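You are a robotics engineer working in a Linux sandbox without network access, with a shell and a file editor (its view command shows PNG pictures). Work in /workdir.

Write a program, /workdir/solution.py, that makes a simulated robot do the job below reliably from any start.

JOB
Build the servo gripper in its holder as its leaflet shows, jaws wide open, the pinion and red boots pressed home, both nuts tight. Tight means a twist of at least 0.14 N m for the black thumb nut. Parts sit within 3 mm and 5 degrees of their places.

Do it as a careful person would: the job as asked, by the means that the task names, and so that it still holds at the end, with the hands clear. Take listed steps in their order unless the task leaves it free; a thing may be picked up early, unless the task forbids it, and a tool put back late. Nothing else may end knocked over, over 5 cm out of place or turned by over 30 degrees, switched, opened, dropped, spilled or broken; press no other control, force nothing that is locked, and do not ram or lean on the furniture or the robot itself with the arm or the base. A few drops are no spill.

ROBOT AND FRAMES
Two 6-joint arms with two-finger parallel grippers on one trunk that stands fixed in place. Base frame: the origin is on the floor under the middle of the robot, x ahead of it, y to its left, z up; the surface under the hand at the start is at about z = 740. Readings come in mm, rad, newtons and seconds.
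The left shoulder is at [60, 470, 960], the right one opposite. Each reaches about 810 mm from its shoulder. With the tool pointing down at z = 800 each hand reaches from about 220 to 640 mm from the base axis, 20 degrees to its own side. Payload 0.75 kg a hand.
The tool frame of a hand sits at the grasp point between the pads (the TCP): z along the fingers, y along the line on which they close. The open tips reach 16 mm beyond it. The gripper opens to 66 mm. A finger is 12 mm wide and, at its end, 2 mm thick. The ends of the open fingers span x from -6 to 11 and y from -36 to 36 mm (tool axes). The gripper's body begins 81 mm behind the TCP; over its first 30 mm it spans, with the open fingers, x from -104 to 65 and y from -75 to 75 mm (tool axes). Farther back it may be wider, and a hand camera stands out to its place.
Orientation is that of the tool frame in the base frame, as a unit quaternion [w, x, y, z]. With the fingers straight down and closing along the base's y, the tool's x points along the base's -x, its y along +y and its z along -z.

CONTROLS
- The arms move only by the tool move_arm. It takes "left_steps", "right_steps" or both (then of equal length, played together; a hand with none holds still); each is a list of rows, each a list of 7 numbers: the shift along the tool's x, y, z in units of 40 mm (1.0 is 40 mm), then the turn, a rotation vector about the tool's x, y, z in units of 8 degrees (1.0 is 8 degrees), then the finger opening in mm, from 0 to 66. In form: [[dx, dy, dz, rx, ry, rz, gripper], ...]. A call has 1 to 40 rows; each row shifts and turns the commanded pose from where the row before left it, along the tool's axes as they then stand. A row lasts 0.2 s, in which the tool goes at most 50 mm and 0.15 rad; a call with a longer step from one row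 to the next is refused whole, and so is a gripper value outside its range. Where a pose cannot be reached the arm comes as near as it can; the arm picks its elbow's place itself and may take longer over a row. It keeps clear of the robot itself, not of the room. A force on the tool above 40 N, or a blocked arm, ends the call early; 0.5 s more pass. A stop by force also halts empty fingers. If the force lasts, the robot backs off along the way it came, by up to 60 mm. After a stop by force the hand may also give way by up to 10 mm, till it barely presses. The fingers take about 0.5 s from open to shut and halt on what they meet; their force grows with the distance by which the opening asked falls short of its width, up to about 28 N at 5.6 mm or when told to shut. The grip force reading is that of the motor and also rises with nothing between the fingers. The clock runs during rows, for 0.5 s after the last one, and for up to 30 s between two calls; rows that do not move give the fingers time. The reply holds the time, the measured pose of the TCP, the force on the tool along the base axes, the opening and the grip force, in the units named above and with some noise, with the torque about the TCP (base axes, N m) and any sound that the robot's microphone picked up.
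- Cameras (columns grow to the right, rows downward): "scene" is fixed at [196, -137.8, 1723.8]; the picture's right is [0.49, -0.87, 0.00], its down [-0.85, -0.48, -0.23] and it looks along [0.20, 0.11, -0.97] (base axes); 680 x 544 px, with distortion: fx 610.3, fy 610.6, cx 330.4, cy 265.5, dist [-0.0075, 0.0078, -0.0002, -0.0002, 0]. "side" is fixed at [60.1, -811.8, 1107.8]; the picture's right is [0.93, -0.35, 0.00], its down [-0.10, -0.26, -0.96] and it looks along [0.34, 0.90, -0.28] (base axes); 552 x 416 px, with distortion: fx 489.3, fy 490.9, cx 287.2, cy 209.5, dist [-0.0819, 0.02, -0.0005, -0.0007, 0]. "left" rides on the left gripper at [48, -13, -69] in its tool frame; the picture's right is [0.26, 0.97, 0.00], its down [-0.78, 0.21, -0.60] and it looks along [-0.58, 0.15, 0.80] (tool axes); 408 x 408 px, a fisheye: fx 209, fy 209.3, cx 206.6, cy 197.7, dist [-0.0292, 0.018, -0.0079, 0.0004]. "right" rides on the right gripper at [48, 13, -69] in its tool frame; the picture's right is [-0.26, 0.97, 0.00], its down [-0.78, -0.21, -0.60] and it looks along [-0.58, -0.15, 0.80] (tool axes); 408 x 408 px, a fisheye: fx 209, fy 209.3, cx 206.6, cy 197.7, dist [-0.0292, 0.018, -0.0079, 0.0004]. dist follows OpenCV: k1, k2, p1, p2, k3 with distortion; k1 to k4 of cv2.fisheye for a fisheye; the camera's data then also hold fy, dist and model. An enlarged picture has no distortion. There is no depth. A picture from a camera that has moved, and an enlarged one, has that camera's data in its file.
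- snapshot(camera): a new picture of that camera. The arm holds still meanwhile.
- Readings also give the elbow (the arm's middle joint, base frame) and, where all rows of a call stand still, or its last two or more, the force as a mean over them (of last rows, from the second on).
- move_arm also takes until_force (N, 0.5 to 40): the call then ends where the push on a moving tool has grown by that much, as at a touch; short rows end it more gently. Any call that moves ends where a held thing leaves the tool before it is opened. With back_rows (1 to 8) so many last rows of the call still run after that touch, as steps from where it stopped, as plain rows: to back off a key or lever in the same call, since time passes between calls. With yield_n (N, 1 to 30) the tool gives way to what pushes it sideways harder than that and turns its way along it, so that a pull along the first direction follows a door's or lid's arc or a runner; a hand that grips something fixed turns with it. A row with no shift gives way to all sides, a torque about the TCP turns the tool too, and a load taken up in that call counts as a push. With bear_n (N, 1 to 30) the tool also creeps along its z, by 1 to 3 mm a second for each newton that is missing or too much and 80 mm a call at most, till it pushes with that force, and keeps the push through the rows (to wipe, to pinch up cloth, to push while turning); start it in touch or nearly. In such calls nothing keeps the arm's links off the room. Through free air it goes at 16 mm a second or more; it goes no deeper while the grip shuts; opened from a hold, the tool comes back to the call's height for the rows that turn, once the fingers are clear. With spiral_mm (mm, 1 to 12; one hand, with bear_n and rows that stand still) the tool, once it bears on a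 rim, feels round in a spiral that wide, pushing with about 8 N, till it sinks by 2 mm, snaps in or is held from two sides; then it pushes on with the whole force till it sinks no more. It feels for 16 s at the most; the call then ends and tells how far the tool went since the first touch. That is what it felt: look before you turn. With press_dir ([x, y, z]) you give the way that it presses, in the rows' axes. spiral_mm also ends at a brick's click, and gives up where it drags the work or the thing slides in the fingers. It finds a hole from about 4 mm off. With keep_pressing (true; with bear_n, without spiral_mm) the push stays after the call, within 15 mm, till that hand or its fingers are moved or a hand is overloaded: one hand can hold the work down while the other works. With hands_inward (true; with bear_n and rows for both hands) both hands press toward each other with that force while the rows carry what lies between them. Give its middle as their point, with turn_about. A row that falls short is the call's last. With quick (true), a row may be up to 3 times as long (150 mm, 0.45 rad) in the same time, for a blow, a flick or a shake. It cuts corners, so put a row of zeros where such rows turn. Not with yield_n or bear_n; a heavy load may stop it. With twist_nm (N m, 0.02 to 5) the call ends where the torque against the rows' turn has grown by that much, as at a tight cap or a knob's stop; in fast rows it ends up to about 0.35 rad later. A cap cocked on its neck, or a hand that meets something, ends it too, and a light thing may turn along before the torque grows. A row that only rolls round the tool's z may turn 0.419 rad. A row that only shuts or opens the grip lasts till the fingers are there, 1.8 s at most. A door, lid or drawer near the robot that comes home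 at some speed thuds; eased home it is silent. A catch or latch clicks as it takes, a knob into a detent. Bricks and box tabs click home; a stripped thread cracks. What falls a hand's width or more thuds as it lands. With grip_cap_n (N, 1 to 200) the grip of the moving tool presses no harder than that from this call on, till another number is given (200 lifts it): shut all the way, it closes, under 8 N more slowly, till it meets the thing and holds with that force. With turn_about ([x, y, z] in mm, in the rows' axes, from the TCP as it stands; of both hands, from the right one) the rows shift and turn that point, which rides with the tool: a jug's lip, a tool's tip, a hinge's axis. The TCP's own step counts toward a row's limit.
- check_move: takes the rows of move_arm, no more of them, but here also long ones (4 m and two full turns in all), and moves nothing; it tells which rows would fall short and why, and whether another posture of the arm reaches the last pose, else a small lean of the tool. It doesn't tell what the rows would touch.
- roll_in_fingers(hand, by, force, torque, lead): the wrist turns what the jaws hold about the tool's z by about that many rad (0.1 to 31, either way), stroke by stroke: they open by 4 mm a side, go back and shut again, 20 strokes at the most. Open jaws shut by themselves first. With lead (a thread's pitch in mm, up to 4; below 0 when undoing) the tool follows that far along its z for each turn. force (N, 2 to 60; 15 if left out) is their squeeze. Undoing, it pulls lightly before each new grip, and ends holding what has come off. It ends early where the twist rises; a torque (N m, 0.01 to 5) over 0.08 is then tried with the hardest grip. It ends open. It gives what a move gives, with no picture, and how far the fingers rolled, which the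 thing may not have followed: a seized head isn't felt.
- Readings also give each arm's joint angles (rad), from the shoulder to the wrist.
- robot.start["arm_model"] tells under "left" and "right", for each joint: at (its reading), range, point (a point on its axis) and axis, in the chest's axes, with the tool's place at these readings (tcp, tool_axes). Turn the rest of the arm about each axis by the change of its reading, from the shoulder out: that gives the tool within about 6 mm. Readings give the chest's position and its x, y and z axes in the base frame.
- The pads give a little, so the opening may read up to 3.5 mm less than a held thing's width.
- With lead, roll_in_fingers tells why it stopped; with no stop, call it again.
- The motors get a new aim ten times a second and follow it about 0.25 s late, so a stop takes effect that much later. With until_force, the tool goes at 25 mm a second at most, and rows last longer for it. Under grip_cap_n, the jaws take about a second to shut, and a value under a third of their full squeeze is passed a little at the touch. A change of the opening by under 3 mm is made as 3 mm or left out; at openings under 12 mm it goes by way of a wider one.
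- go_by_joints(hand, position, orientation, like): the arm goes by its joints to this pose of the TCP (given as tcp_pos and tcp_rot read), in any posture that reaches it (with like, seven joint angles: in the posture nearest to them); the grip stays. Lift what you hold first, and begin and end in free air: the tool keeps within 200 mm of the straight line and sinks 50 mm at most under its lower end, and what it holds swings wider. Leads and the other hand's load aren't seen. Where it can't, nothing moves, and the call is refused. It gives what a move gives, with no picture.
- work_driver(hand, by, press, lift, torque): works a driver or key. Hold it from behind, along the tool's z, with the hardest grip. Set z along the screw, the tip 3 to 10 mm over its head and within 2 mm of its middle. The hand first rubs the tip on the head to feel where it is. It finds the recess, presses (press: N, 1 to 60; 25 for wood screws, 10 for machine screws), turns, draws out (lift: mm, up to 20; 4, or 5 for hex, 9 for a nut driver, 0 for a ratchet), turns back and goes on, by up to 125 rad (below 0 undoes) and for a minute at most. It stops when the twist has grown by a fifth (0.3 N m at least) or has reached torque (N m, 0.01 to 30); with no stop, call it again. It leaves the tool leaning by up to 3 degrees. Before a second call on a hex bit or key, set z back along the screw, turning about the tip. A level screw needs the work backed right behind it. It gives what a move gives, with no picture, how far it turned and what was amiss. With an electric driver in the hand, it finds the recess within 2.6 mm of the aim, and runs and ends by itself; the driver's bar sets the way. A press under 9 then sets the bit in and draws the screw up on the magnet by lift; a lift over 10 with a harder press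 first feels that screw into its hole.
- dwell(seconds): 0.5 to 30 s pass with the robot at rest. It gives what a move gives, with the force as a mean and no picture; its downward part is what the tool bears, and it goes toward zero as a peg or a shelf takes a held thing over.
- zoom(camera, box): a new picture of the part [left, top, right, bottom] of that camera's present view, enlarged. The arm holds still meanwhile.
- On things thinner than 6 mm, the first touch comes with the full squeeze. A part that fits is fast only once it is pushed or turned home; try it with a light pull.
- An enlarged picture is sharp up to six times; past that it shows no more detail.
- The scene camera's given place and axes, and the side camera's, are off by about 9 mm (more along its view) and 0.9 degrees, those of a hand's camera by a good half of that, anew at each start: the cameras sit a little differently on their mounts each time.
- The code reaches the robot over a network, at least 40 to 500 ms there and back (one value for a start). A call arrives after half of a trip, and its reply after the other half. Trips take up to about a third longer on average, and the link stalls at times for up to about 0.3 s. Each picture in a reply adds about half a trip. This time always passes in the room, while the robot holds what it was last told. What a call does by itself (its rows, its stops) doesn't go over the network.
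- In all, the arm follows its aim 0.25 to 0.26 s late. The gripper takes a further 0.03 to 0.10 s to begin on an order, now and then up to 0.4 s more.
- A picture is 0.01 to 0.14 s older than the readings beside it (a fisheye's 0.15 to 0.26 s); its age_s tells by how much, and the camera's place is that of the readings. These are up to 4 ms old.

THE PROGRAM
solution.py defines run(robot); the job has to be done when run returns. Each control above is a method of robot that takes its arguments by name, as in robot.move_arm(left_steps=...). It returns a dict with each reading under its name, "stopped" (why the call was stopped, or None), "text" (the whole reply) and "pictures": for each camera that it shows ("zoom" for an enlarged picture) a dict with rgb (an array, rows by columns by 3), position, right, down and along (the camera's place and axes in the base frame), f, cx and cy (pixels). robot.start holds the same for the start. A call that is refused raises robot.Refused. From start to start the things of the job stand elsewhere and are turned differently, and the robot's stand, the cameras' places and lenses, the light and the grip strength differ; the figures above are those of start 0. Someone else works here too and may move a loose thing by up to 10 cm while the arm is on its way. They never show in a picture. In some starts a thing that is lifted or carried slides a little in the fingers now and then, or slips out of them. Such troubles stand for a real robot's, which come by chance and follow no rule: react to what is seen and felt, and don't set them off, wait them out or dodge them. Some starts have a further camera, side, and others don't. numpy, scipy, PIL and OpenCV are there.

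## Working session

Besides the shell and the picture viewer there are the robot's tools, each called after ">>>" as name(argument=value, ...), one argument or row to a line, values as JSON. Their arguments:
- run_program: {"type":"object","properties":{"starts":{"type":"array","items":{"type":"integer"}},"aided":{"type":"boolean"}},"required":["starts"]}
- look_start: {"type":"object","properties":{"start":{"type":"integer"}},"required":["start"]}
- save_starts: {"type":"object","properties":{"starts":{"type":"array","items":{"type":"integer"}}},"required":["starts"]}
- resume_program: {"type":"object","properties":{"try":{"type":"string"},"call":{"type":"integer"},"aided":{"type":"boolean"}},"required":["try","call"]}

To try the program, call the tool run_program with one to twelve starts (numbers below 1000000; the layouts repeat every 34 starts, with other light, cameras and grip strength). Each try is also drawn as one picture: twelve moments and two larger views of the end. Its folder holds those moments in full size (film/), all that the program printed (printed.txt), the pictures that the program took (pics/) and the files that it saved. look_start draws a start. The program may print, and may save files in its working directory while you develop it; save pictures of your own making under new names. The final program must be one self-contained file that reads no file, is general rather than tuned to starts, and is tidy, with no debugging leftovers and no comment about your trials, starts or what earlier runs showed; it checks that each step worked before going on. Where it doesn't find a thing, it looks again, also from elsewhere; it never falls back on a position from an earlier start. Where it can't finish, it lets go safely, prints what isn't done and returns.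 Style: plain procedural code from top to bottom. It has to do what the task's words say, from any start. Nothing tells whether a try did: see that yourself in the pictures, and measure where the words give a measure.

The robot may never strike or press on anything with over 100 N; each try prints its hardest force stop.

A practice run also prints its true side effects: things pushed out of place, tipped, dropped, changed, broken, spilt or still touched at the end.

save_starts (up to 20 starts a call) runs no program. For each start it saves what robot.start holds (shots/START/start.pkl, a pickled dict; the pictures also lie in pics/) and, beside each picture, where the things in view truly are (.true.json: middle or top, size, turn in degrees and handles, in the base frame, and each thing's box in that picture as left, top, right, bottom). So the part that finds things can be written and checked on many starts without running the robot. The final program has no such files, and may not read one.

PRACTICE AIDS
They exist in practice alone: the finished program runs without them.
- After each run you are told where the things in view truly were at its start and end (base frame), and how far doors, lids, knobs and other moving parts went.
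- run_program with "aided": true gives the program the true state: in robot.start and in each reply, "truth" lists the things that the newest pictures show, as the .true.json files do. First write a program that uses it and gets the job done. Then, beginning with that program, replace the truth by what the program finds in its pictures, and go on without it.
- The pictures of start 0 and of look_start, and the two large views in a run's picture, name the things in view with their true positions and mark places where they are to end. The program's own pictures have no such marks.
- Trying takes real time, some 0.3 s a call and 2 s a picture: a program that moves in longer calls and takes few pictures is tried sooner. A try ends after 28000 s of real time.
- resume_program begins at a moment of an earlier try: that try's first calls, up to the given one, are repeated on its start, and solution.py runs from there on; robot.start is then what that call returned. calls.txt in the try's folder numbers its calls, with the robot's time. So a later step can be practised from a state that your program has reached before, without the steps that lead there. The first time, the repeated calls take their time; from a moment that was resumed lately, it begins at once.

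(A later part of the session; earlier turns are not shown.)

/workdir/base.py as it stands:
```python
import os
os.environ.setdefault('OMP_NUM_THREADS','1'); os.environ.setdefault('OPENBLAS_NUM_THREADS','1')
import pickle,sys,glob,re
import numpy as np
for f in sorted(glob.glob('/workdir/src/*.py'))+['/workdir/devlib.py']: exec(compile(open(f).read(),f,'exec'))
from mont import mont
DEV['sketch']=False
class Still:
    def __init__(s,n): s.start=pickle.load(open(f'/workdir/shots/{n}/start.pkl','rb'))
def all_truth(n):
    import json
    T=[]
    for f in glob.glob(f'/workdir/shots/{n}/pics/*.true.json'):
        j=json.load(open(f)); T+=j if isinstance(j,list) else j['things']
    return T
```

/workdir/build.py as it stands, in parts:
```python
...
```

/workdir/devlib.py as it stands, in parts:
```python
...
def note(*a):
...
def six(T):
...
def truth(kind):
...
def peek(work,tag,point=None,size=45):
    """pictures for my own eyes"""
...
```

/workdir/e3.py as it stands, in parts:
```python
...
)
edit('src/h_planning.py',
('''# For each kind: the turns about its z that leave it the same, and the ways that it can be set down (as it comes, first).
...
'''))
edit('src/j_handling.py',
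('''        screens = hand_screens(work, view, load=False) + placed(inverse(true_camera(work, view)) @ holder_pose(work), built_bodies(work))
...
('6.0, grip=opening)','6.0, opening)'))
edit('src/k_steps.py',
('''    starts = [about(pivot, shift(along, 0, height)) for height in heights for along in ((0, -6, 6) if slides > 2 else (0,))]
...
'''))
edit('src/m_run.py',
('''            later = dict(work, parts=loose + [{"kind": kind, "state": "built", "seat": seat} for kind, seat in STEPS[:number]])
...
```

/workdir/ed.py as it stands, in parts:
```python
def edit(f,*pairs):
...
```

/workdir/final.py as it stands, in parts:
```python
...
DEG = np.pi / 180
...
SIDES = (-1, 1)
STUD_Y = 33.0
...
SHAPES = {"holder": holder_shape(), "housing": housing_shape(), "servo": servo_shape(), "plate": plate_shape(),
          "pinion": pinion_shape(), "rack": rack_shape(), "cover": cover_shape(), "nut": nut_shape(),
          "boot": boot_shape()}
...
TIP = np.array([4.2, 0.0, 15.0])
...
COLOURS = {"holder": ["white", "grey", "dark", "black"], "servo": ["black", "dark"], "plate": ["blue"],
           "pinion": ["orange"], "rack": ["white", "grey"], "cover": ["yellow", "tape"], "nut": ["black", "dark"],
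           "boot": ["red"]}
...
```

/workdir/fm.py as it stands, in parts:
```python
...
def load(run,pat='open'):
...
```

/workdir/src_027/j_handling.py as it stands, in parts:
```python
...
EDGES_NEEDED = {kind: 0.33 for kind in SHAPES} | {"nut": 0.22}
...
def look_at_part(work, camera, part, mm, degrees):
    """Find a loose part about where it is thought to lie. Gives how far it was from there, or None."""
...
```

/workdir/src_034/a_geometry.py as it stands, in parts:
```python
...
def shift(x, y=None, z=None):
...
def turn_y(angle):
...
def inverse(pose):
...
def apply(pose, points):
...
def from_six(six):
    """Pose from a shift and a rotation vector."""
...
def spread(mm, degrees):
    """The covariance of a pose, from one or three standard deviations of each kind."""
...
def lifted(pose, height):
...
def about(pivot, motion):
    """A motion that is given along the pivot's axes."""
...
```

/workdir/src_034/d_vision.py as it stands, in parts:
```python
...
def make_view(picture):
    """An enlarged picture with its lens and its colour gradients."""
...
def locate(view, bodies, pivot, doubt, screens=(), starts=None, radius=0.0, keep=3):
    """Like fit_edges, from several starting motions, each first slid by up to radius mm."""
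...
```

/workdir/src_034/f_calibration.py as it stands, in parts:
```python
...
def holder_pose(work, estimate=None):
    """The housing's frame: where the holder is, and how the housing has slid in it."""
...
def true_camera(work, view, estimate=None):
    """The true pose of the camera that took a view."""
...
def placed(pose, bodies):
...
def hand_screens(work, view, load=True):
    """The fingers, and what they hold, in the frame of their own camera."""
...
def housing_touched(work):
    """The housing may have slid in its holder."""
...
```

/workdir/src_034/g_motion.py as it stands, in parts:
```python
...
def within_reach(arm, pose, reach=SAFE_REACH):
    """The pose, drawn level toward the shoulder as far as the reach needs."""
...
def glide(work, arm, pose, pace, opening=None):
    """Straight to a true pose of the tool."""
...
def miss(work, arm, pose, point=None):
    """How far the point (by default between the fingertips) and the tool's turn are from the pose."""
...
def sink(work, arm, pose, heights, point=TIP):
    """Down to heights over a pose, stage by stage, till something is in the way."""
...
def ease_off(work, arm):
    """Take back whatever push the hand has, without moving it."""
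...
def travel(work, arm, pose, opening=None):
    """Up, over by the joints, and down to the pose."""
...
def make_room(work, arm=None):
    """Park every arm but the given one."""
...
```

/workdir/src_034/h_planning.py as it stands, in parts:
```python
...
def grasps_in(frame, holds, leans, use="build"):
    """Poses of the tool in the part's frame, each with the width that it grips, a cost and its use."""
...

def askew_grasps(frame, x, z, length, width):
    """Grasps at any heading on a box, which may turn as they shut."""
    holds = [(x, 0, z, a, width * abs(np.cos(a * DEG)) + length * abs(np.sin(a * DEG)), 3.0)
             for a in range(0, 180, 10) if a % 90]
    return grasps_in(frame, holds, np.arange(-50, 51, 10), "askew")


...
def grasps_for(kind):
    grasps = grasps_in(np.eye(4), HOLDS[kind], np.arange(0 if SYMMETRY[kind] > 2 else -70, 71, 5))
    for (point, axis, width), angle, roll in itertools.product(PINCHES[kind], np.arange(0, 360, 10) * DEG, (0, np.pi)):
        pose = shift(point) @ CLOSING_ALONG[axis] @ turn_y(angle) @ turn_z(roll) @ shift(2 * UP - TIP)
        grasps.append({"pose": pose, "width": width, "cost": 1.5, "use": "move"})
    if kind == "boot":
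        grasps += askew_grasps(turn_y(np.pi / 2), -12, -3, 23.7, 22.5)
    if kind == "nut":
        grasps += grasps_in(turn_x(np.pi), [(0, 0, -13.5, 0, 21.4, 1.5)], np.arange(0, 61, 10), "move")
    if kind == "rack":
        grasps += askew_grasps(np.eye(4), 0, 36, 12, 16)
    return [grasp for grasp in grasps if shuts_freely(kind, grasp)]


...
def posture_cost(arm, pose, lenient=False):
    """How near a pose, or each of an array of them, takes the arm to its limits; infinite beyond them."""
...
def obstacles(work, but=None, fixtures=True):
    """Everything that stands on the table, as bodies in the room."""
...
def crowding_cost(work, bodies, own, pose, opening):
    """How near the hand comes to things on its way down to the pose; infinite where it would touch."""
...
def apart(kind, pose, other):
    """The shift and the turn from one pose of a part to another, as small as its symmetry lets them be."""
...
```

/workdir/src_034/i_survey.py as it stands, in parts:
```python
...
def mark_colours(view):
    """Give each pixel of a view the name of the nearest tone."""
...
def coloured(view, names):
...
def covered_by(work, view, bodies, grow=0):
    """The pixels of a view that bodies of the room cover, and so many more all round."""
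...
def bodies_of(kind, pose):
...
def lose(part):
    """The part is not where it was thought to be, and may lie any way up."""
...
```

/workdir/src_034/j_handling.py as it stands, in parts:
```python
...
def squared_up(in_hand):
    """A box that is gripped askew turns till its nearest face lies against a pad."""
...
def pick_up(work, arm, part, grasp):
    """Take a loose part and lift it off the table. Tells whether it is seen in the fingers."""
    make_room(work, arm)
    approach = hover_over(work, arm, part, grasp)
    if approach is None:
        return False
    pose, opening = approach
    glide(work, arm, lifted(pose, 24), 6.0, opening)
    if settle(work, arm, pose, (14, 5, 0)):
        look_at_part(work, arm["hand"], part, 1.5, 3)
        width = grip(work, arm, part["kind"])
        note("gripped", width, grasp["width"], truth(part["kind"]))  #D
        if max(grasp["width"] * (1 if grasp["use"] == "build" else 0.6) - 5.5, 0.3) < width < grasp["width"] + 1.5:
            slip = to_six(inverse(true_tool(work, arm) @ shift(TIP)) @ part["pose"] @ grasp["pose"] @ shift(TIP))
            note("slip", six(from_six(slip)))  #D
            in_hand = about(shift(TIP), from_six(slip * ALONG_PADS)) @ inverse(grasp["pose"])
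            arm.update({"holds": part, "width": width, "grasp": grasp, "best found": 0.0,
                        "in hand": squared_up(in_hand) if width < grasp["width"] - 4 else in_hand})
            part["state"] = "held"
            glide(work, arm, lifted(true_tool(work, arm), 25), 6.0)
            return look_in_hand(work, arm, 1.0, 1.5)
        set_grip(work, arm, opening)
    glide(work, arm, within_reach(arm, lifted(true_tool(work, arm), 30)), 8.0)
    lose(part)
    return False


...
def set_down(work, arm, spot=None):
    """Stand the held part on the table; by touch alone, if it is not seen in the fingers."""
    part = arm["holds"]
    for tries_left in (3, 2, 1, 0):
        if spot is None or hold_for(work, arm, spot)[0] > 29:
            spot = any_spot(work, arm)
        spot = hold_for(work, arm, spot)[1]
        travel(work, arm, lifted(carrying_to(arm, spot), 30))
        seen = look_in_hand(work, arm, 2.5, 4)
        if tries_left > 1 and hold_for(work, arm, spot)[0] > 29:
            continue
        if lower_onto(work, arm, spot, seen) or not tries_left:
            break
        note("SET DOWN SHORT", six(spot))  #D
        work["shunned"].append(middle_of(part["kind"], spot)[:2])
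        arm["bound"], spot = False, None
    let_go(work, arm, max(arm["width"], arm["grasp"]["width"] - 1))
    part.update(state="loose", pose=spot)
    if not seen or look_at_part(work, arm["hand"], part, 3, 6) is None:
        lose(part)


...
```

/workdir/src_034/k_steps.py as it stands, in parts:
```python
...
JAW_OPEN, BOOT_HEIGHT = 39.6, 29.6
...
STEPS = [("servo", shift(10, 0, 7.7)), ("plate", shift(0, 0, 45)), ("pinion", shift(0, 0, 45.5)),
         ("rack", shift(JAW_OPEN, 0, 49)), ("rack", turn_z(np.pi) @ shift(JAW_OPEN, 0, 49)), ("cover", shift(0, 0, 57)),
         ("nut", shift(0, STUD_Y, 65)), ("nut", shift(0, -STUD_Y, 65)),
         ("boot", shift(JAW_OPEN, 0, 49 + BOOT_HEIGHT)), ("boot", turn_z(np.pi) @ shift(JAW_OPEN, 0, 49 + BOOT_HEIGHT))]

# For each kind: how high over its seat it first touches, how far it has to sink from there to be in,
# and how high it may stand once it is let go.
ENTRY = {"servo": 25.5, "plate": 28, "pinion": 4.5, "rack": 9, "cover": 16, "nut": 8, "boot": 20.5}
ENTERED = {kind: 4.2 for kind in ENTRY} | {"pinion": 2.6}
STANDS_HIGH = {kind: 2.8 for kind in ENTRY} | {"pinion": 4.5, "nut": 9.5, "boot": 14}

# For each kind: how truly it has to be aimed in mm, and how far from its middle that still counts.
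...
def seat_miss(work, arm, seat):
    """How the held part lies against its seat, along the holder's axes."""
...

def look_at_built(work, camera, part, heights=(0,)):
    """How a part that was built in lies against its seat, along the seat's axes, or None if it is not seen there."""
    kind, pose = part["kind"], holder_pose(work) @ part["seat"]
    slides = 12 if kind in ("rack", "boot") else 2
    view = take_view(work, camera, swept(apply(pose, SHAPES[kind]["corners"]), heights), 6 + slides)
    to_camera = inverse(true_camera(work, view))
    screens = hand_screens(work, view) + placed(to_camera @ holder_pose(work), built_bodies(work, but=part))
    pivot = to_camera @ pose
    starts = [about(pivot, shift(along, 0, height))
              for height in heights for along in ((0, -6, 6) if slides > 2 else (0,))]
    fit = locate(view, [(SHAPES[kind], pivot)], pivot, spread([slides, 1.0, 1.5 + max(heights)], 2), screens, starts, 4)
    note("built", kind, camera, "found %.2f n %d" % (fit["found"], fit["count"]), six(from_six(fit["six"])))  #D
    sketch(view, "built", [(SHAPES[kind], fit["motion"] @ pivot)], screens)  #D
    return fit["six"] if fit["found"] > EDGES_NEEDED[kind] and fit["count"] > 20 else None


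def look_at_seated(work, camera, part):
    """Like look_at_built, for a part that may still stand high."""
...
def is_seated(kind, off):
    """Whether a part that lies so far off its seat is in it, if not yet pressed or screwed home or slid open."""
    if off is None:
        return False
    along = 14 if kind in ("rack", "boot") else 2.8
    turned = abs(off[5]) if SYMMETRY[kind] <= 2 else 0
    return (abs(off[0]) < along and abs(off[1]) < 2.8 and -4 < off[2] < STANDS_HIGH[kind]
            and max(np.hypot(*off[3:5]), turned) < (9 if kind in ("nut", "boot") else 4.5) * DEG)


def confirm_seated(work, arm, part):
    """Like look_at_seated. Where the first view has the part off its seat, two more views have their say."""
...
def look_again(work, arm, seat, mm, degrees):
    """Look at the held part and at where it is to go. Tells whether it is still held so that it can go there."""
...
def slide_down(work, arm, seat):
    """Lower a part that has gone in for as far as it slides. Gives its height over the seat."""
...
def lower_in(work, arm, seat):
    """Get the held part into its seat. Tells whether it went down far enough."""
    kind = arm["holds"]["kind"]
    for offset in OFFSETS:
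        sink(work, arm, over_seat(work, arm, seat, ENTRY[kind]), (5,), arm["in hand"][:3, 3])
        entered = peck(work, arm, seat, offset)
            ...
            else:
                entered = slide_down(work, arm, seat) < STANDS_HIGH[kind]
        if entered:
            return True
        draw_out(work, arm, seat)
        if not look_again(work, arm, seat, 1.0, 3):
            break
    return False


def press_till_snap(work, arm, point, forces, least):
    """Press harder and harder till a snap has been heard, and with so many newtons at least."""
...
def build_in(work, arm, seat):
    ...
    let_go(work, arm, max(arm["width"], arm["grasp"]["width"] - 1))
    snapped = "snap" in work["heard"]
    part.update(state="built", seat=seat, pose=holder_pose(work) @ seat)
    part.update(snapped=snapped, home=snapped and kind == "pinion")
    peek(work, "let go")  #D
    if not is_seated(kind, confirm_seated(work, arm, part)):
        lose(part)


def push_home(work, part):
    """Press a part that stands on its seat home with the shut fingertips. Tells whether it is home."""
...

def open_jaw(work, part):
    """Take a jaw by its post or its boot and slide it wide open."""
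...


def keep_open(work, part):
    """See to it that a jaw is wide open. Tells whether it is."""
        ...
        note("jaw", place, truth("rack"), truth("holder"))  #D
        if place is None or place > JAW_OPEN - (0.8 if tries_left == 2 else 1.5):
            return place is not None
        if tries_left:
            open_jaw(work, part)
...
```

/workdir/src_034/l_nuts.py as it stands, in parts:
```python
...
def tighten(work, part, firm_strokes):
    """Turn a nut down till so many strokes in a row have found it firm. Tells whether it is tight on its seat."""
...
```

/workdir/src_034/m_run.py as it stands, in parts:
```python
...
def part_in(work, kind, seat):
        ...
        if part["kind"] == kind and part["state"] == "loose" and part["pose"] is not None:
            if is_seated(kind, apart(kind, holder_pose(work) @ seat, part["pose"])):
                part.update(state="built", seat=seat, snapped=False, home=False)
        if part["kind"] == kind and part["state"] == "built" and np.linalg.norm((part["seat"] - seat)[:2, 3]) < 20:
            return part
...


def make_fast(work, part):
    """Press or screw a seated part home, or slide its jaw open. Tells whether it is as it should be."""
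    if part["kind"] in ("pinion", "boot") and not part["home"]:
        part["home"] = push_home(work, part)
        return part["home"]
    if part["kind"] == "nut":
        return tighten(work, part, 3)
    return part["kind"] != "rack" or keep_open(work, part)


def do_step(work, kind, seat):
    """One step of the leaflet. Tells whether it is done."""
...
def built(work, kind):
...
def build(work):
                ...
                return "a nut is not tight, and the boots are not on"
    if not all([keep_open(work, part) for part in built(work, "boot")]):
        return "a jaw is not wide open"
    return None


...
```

```bash
cd /workdir; cat /tmp/rp_b.txt | tail -2; cat > t77.py <<'E'
from base import *
for f in sorted(glob.glob('/tmp/rp/034_*.pkl')):
    run=f[-6:-4]; line=[]
    for o in pickle.load(open(f,'rb')):
        if o['what']!='built' or o['kind'] not in('plate','cover','servo'): continue
        v=make_view(o['pic']); k=o['kind']; tc=inverse(o['eye']); pivot=tc@o['pose']; sc=o['screens']+placed(tc,o['bodies'])
        starts=[about(pivot,T) for T in [np.eye(4)]+[shift(0,0,2.5)@t(a*4*DEG) for t in (turn_x,turn_y) for a in SIDES]]
        fit=locate(v,[(SHAPES[k],pivot)],pivot,spread([2,1,2.5],3),sc,starts,4,5)
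        print(run,o['n'],k,'%.2f'%fit['found'],six(from_six(fit['six'])),None if o['r'] is None else six(from_six(o['r'])),o['truth'][0][2] if o['truth'] else '')
E
python3 t77.py
```

```text
not built in: cover, nut, nut, boot, boot
034_start46 24 2472
34 126 servo 0.60 [-0.2  0.1 -0.2 -0.7 -0.2  0. ] [-0.2  0.1 -0.2 -0.7 -0.2  0. ] 0
34 176 plate 0.60 [-0.9  0.1 -1.4  0.3 -0.4  0.5] [-0.9  0.1 -1.3  0.3 -0.4  0.5] 0
34 391 cover 0.88 [-0.1  0.   0.2  0.  -0.1 -0. ] [-0.1  0.   0.2  0.  -0.1 -0. ] 0
35 109 servo 0.60 [-0.5 -1.  -0.1 -1.7 -0.  -0.2] [-0.5 -0.9 -0.2 -1.7 -0.1 -0.1] 0
35 151 plate 0.64 [-0.  -0.  -0.   0.1 -0.1 -0. ] [-0.  -0.  -0.   0.1 -0.1 -0. ] 0
35 387 cover 0.88 [-0.  -0.9  0.3  0.5 -0.1 -0.1] [-0.  -0.9  0.3  0.5 -0.1 -0.1] 0
36 103 servo 0.72 [-0.5  0.3 -0.3 -0.1  0.2 -0. ] [-0.6  0.3 -0.4 -0.1  0.2 -0. ] 0
36 146 plate 0.66 [-0.   0.1 -0.5  0.2 -0.2 -0. ] [-0.   0.1 -0.5  0.2 -0.2 -0. ] 0
36 325 cover 0.88 [-0.2 -0.3 -0.1  0.4 -0.  -0.1] [-0.2 -0.3 -0.1  0.4 -0.  -0.1] 0
37 106 servo 0.51 [ 0.4 -1.3  0.2 -2.2 -0.4 -0.3] [ 0.4 -1.3  0.2 -2.1 -0.4 -0.3] 0
37 177 plate 0.52 [-0.3  0.2 -0.   0.1 -0.1 -0.1] [-0.3  0.2 -0.   0.1 -0.1 -0.1] 0
37 434 cover 0.81 [ 0.  -0.9  0.5 -0.2  0.4 -0.1] [ 0.  -0.9  0.5 -0.2  0.4 -0.1] 0
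40 132 servo 0.71 [-0.2  0.1 -0.4  0.1 -0.1 -0.1] [-0.2  0.1 -0.4  0.1 -0.1 -0.1] 0
40 186 plate 0.62 [ 0.   0.2 -0.7  0.4 -0.4 -0. ] [ 0.   0.2 -0.7  0.3 -0.4 -0. ] 0
40 391 cover 0.78 [-0.2  0.2 -0.3  0.   0.2  0.3] [-0.2  0.2 -0.3  0.   0.2  0.3] 0
42 100 servo 0.76 [-2.6 -1.1 -4.3 -1.2  0.7  0.3] [-2.7 -1.1 -4.2 -1.1  0.8  0.3] 0
42 104 servo 0.58 [ 0.4 -0.8  0.5 -0.8  0.2  0.7] [ 0.4 -0.7  0.5 -0.8  0.1  0.7] 0
42 107 servo 0.62 [ 0.9  1.1  0.6  0.2 -0.3  0.1] [ 0.9  1.1  0.6  0.3 -0.3  0.1] 0
42 155 plate 0.65 [ 0.1  0.1 -0.6  0.1  0.2  0. ] [ 0.1  0.1 -0.6  0.1  0.2  0. ] 0
42 380 cover 0.81 [ 0.3 -0.6  0.3  0.2  0.2 -0.1] [ 0.3 -0.6  0.3  0.2  0.2 -0.1] 0
43 124 servo 0.70 [-0.3  0.5  0.2 -0.2 -0.4  0.1] [-0.3  0.5  0.2 -0.2 -0.4  0.1] 0
43 176 plate 0.64 [ 0.1  0.1 -0.4  0.3 -0.1 -0. ] [ 0.1  0.1 -0.4  0.3 -0.2 -0. ] 0
43 391 cover 0.89 [ 0.  -0.2  0.3  0.1 -0.1 -0. ] [ 0.  -0.2  0.3  0.1 -0.2 -0. ] 0
44 155 servo 0.63 [ 0.4 -1.2  0.2 -1.6 -0.4  0.2] [ 0.4 -1.1  0.2 -1.6 -0.4  0.2] 0
44 207 plate 0.67 [-0.1  0.1 -0.5  0.2 -0.1  0. ] [-0.1  0.1 -0.5  0.2 -0.1  0. ] 0
44 392 cover 0.85 [-0.4 -0.6  0.  -0.3 -0.  -0.1] [-0.4 -0.6  0.  -0.3  0.  -0.1] 0
46 134 servo 0.52 [ 0.3 -1.  -0.6 -2.5 -1.5 -0.8] [ 0.2 -0.9 -0.5 -2.3 -1.5 -0.8] 0
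46 187 plate 0.59 [ 0.1  0.2  2.3  0.2  4.4 -0.3] [ 0.7 -0.   0.4 -0.2  0.8  0.1] 5
48 101 servo 0.60 [ 0.4  0.5 -0.2  1.   0.3 -0. ] [ 0.7 -1.1 -0.1 -2.3 -0.4 -0.1] 0
48 172 plate 0.64 [-0.   0.  -0.1  0.   0.   0. ] [-0.   0.  -0.1  0.   0.   0. ] 0
48 336 cover 0.87 [-0.  -0.7  0.5 -0.1  0.1  0.2] [-0.  -0.7  0.5 -0.1  0.1  0.2] 0
50 136 servo 0.67 [-0.7  0.2 -0.5 -0.1  0.4  0.1] [-0.7  0.2 -0.5 -0.1  0.4  0.1] 0
50 183 plate 0.62 [-0.  -0.1 -0.3 -0.  -0.1  0. ] [-0.  -0.1 -0.3 -0.  -0.2  0. ] 0
50 363 cover 0.87 [ 0.5  0.  -0.7 -0.2 -2.7  0.2] [ 0.5  0.  -0.6 -0.2 -2.6  0.2] 0
51 128 servo 0.68 [ 0.8  0.3 -0.6 -0.1 -0.7  0. ] [ 0.8  0.3 -0.6 -0.1 -0.7  0. ] 0
51 221 plate 0.66 [ 0.4 -0.3 -0.3  0.2 -0.  -0. ] [ 0.4 -0.3 -0.3  0.2 -0.  -0. ] 0
51 467 cover 0.88 [-0.2 -1.   0.3  0.  -0.   0.1] [-0.2 -1.   0.3  0.  -0.   0.1] 0
```

```bash
cd /workdir; cat > /tmp/e.py <<'E'
from ed import edit
edit('src/h_planning.py',
('''def askew_grasps(frame, x, z, length, width):
    """Grasps at any heading on a box, which may turn as they shut."""
    holds = [(x, 0, z, a, width * abs(np.cos(a * DEG)) + length * abs(np.sin(a * DEG)), 3.0)
             for a in range(0, 180, 10) if a % 90]
''','''def askew_grasps(frame, x, z, length, width, costs):
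    """Grasps at any heading on a box, which may turn as they shut. The costs are for 10 to 40 degrees off square."""
    holds = [(x, 0, z, a, width * abs(np.cos(a * DEG)) + length * abs(np.sin(a * DEG)),
              costs[min(a % 90, -a % 90) // 10 - 1]) for a in range(0, 180, 10) if a % 90]
'''),
('askew_grasps(turn_y(np.pi / 2), -12, -3, 23.7, 22.5)','askew_grasps(turn_y(np.pi / 2), -12, -3, 23.7, 22.5, (9, 26, 30, 20))'),
('askew_grasps(np.eye(4), 0, 36, 12, 16)','askew_grasps(np.eye(4), 0, 36, 12, 16, (3, 3, 3, 3))'))
edit('src/j_handling.py',
('''            arm.update({"holds": part, "width": width, "grasp": grasp, "best found": 0.0,
                        "in hand": squared_up(in_hand) if width < grasp["width"] - 4 else in_hand})
''','''            has_turned = width < grasp["width"] - (9 if part["kind"] == "boot" else 4)
            arm.update({"holds": part, "width": width, "grasp": grasp, "best found": 0.0,
                        "in hand": squared_up(in_hand) if has_turned else in_hand})
'''),
('''    """Stand the held part on the table; by touch alone, if it is not seen in the fingers."""
''','''    """Stand the held part on the table; by touch alone, if it is not seen in the fingers.

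    A boot that was held askew is looked for anew, since it is easily taken for one that lies a quarter turn off.
    """
'''),
('''    if not seen or look_at_part(work, arm["hand"], part, 3, 6) is None:
''','''    sure = seen and (part["kind"], arm["grasp"]["use"]) != ("boot", "askew")
    if not sure or look_at_part(work, arm["hand"], part, 3, 6) is None:
'''))
edit('src/k_steps.py',
('''# For each kind: how high over its seat it first touches, how far it has to sink from there to be in,
# and how high it may stand once it is let go.
''','''# For each kind: how high over its seat it first touches, how far it has to sink from there to be in,
# and how high and at how many degrees it may stand once it is let go.
'''),
('''{"pinion": 4.5, "nut": 9.5, "boot": 14}
''','''{"plate": 5.5, "pinion": 4.5, "nut": 9.5, "boot": 14}
LEANS = {kind: 4.5 for kind in ENTRY} | {"plate": 8, "nut": 9, "boot": 9}

# Where the fingertips may press a part home, and with how many newtons, one after the other.
PRESS_POINTS = {kind: [(0, 0, SHAPES[kind]["high"][2])] for kind in ("pinion", "boot")}
PRESS_POINTS["plate"] = [(x, y, 4) for x in (-26, 26) for y in (-STUD_Y, 0, STUD_Y)]
PRESS_FORCES = {kind: (10, 15, 20, 24, 28, 31) for kind in PRESS_POINTS} | {"plate": (8, 12)}
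'''),
('''def look_at_built(work''','''def shows_colour(work, view, kind, pose):
    """Whether a view has the kind's colour within its outline at that pose, where the fingers do not hide it."""
    outline_mask = covered_by(work, view, bodies_of(kind, pose))
    outline_mask &= ~covered_by(work, view, placed(true_camera(work, view), hand_screens(work, view)))
    return coloured(mark_colours(view), COLOURS[kind])[outline_mask].sum() > 0.65 * outline_mask.sum()


def look_at_built(work'''),
('''    fit = locate(view, [(SHAPES[kind], pivot)], pivot, spread([slides, 1.0, 1.5 + max(heights)], 2), screens, starts, 4)
''','''    if kind == "plate":
        starts += [about(pivot, shift(0, 0, 2.5) @ tilt(side * 4 * DEG)) for tilt in (turn_x, turn_y) for side in SIDES]
    doubt = spread([slides, 1.0, 1.5 + max(heights)], 2)
    fit = locate(view, [(SHAPES[kind], pivot)], pivot, doubt, screens, starts, 4, keep=6 if kind == "plate" else 3)
'''),
('''    return fit["six"] if fit["found"] > EDGES_NEEDED[kind] and fit["count"] > 20 else None
''','''    if kind == "boot" and not shows_colour(work, view, kind, pose @ from_six(fit["six"])):
        note("NOT RED")  #D
        return None
    return fit["six"] if fit["found"] > EDGES_NEEDED[kind] and fit["count"] > 20 else None
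'''),
('''            and max(np.hypot(*off[3:5]), turned) < (9 if kind in ("nut", "boot") else 4.5) * DEG)
''','''            and max(np.hypot(*off[3:5]), turned) < LEANS[kind] * DEG)


def lies_flat(off):
    return off is not None and off[2] < 1.5 and np.hypot(*off[3:5]) < 1.5 * DEG
'''),
('''                entered = slide_down(work, arm, seat) < STANDS_HIGH[kind]
''','''                entered = slide_down(work, arm, seat) < STANDS_HIGH[kind]
        if entered and kind == "boot":
            look_again(work, arm, seat, 0.6, 1.5)
            entered = is_seated(kind, seat_miss(work, arm, seat))
            note("on the post", entered, six(from_six(seat_miss(work, arm, seat))), truth("boot"))  #D
'''),
('''    snapped = "snap" in work["heard"]
    part.update(state="built", seat=seat, pose=holder_pose(work) @ seat)
    part.update(snapped=snapped, home=snapped and kind == "pinion")
    peek(work, "let go")  #D
    if not is_seated(kind, confirm_seated(work, arm, part)):
        lose(part)
''','''    part.update(state="built", seat=seat, pose=holder_pose(work) @ seat, snapped="snap" in work["heard"])
    peek(work, "let go")  #D
    part["off"] = confirm_seated(work, arm, part)
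    part["home"] = lies_flat(part["off"]) if kind == "plate" else part["snapped"] and kind == "pinion"
    if not is_seated(kind, part["off"]):
        lose(part)
'''),
(('def push_home(work, part):','def open_jaw('),'''def pressing_hand(work, part, point):
    """The arm that best presses on a point of a built part, and its tool's pose in the part's frame."""
    pose = holder_pose(work) @ part["seat"]
    own, bodies = (SHAPES[part["kind"]], lifted(pose, -2)), obstacles(work, but=part)
    grasps = grasps_in(shift(point), [(0, 0, 0, heading, 0, 0) for heading in range(0, 360, 20)], np.arange(0, 51, 10))
    choices = [(posture_cost(arm, pose @ grasp["pose"]) + 3 * grasp["cost"], arm, grasp["pose"])
               for arm in work["arms"].values() for grasp in grasps]
    choices.sort(key=lambda choice: choice[0])
    return min(choices[:40], key=lambda choice: choice[0] + crowding_cost(work, bodies, own, pose @ choice[2], 0))[1:]


def push_home(work, part):
    """Press a part that stands in its seat home with the shut fingertips, where it is highest. Tells whether it is."""
    kind = part["kind"]
    point = max(PRESS_POINTS[kind], key=lambda point: apply(from_six(part["off"]), point)[2] - 0.01 * abs(point[1]))
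    arm, in_part = pressing_hand(work, part, point)
    make_room(work, arm)
    travel(work, arm, lifted(holder_pose(work) @ part["seat"] @ in_part, 38), 0)
    off = look_at_seated(work, arm["hand"], part)
    off = np.zeros(6) if off is None else off
    tool = holder_pose(work) @ part["seat"] @ shift(off[0], 0, 0) @ in_part
    height, work["heard"] = max(apply(from_six(off), point)[2] - point[2], 0), "snap" if part["snapped"] else ""
    sink(work, arm, tool, (height + 14, height + 5))
    arm["bound"] = True
    sink(work, arm, tool, np.arange(height, -3, -3))
    press_till_snap(work, arm, TIP, PRESS_FORCES[kind], 20)
    height = -miss(work, arm, tool)[0][2]
    peek(work, "pushed")  #D
    ease_off(work, arm)
    arm["bound"] = False
    housing_touched(work)
    glide(work, arm, within_reach(arm, lifted(tool, 35)), 8.0)
    note("pushed", height, repr(work["heard"]), truth(kind))  #D
    part["snapped"] = "snap" in work["heard"]
    if kind != "plate" and height > -3:
        return height < (3.0 if part["snapped"] else 0.8)
    part["off"] = confirm_seated(work, arm, part)
    if not is_seated(kind, part["off"]):
        lose(part)
    return kind == "plate" and lies_flat(part["off"])


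'''),
('''        if place is None or place > JAW_OPEN - (0.8 if tries_left == 2 else 1.5):
            return place is not None
''','''        if place is None:
            lose(part)
            return False
        if place > JAW_OPEN - (0.8 if tries_left == 2 else 1.5):
            return True
'''))
edit('src/m_run.py',
('''            if is_seated(kind, apart(kind, holder_pose(work) @ seat, part["pose"])):
                part.update(state="built", seat=seat, snapped=False, home=False)
''','''            off = apart(kind, holder_pose(work) @ seat, part["pose"])
            if is_seated(kind, off):
                part.update(state="built", seat=seat, off=off, snapped=False, home=False)
'''),
('''    if part["kind"] in ("pinion", "boot") and not part["home"]:
        part["home"] = push_home(work, part)
        return part["home"]
    if part["kind"] == "nut":
        return tighten(work, part, 3)
    return part["kind"] != "rack" or keep_open(work, part)
''','''    if part["kind"] in PRESS_POINTS and not part["home"]:
        part["home"] = push_home(work, part)
        if not part["home"]:
            return False
    if part["kind"] == "nut":
        return tighten(work, part, 3)
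    return part["kind"] not in ("rack", "boot") or keep_open(work, part)
'''),
('''    if not all([keep_open(work, part) for part in built(work, "boot")]):
        return "a jaw is not wide open"
''','''    if not all([do_step(work, kind, seat) for kind, seat in STEPS if kind == "boot"]):
        return "a jaw is not wide open with its boot on"
'''))
E
python3 /tmp/e.py && python3 build.py && python3 lint.py; sed -n '/^def set_down/,/^def free_hands/p' src/j_handling.py | tail -8
```

```text
2719 lines; over 120: 0
unused top []
    let_go(work, arm, max(arm["width"], arm["grasp"]["width"] - 1))
    part.update(state="loose", pose=spot)
    sure = seen and (part["kind"], arm["grasp"]["use"]) != ("boot", "askew")
    if not sure or look_at_part(work, arm["hand"], part, 3, 6) is None:
        lose(part)


def free_hands(work):
```

```bash
cd /workdir && python3 build.py && python3 lint.py; ls; wc -l src/*.py; (time python3 fake.py 14) 2>&1 | tail -30
```

```text
2719 lines; over 120: 0
unused top []
__pycache__
base.py
build.py
dev0.py
dev_solution.py
devlib.py
drv_full.py
e1.py
e2.py
e3.py
ed.py
exp_nut.py
fake.py
final.py
fm.py
kin0.py
lay.py
lay2.py
lg.sh
lib0.py
lint.py
meas.py
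mont.py
pic.py
pics
plot.py
pm.py
rec.py
rect.py
replay.py
runs
shots
show.py
solution.py
src
src_026
src_027
src_028
src_029
src_031
src_033
src_034
start0
stat1.py
stress.py
t1.py
t10.py
t11.py
t12.py
t13.py
t14.py
t15.py
t16.py
t17.py
t18.py
t19.py
t2.py
t20.py
t21.py
t22.py
t23.py
t24.py
t25.py
t26.py
t27.py
t28.py
t29.py
t3.py
t30.py
t31.py
t32.py
t33.py
t4.py
t40.py
t41.py
t42.py
t43.py
t44.py
t45.py
t46.py
t47.py
t48.py
t49.py
t5.py
t50.py
t51.py
t52.py
t53.py
t54.py
t55.py
t56.py
t57.py
t58.py
t59.py
t6.py
t60.py
t61.py
t62.py
t63.py
t64.py
t65.py
t66.py
t67.py
t68.py
t69.py
t7.py
t70.py
t71.py
t72.py
t73.py
t74.py
t75.py
t76.py
t77.py
t8.py
t9.py
v
    98 src/a_geometry.py
   101 src/b_shapes.py
   136 src/c_models.py
   191 src/d_vision.py
    65 src/e_arm.py
   228 src/f_calibration.py
   295 src/g_motion.py
   323 src/h_planning.py
   467 src/i_survey.py
   216 src/j_handling.py
   352 src/k_steps.py
   152 src/l_nuts.py
   141 src/m_run.py
  2765 total
not built in: boot, boot

real	1m23.835s
user	1m22.253s
sys	0m0.661s
```

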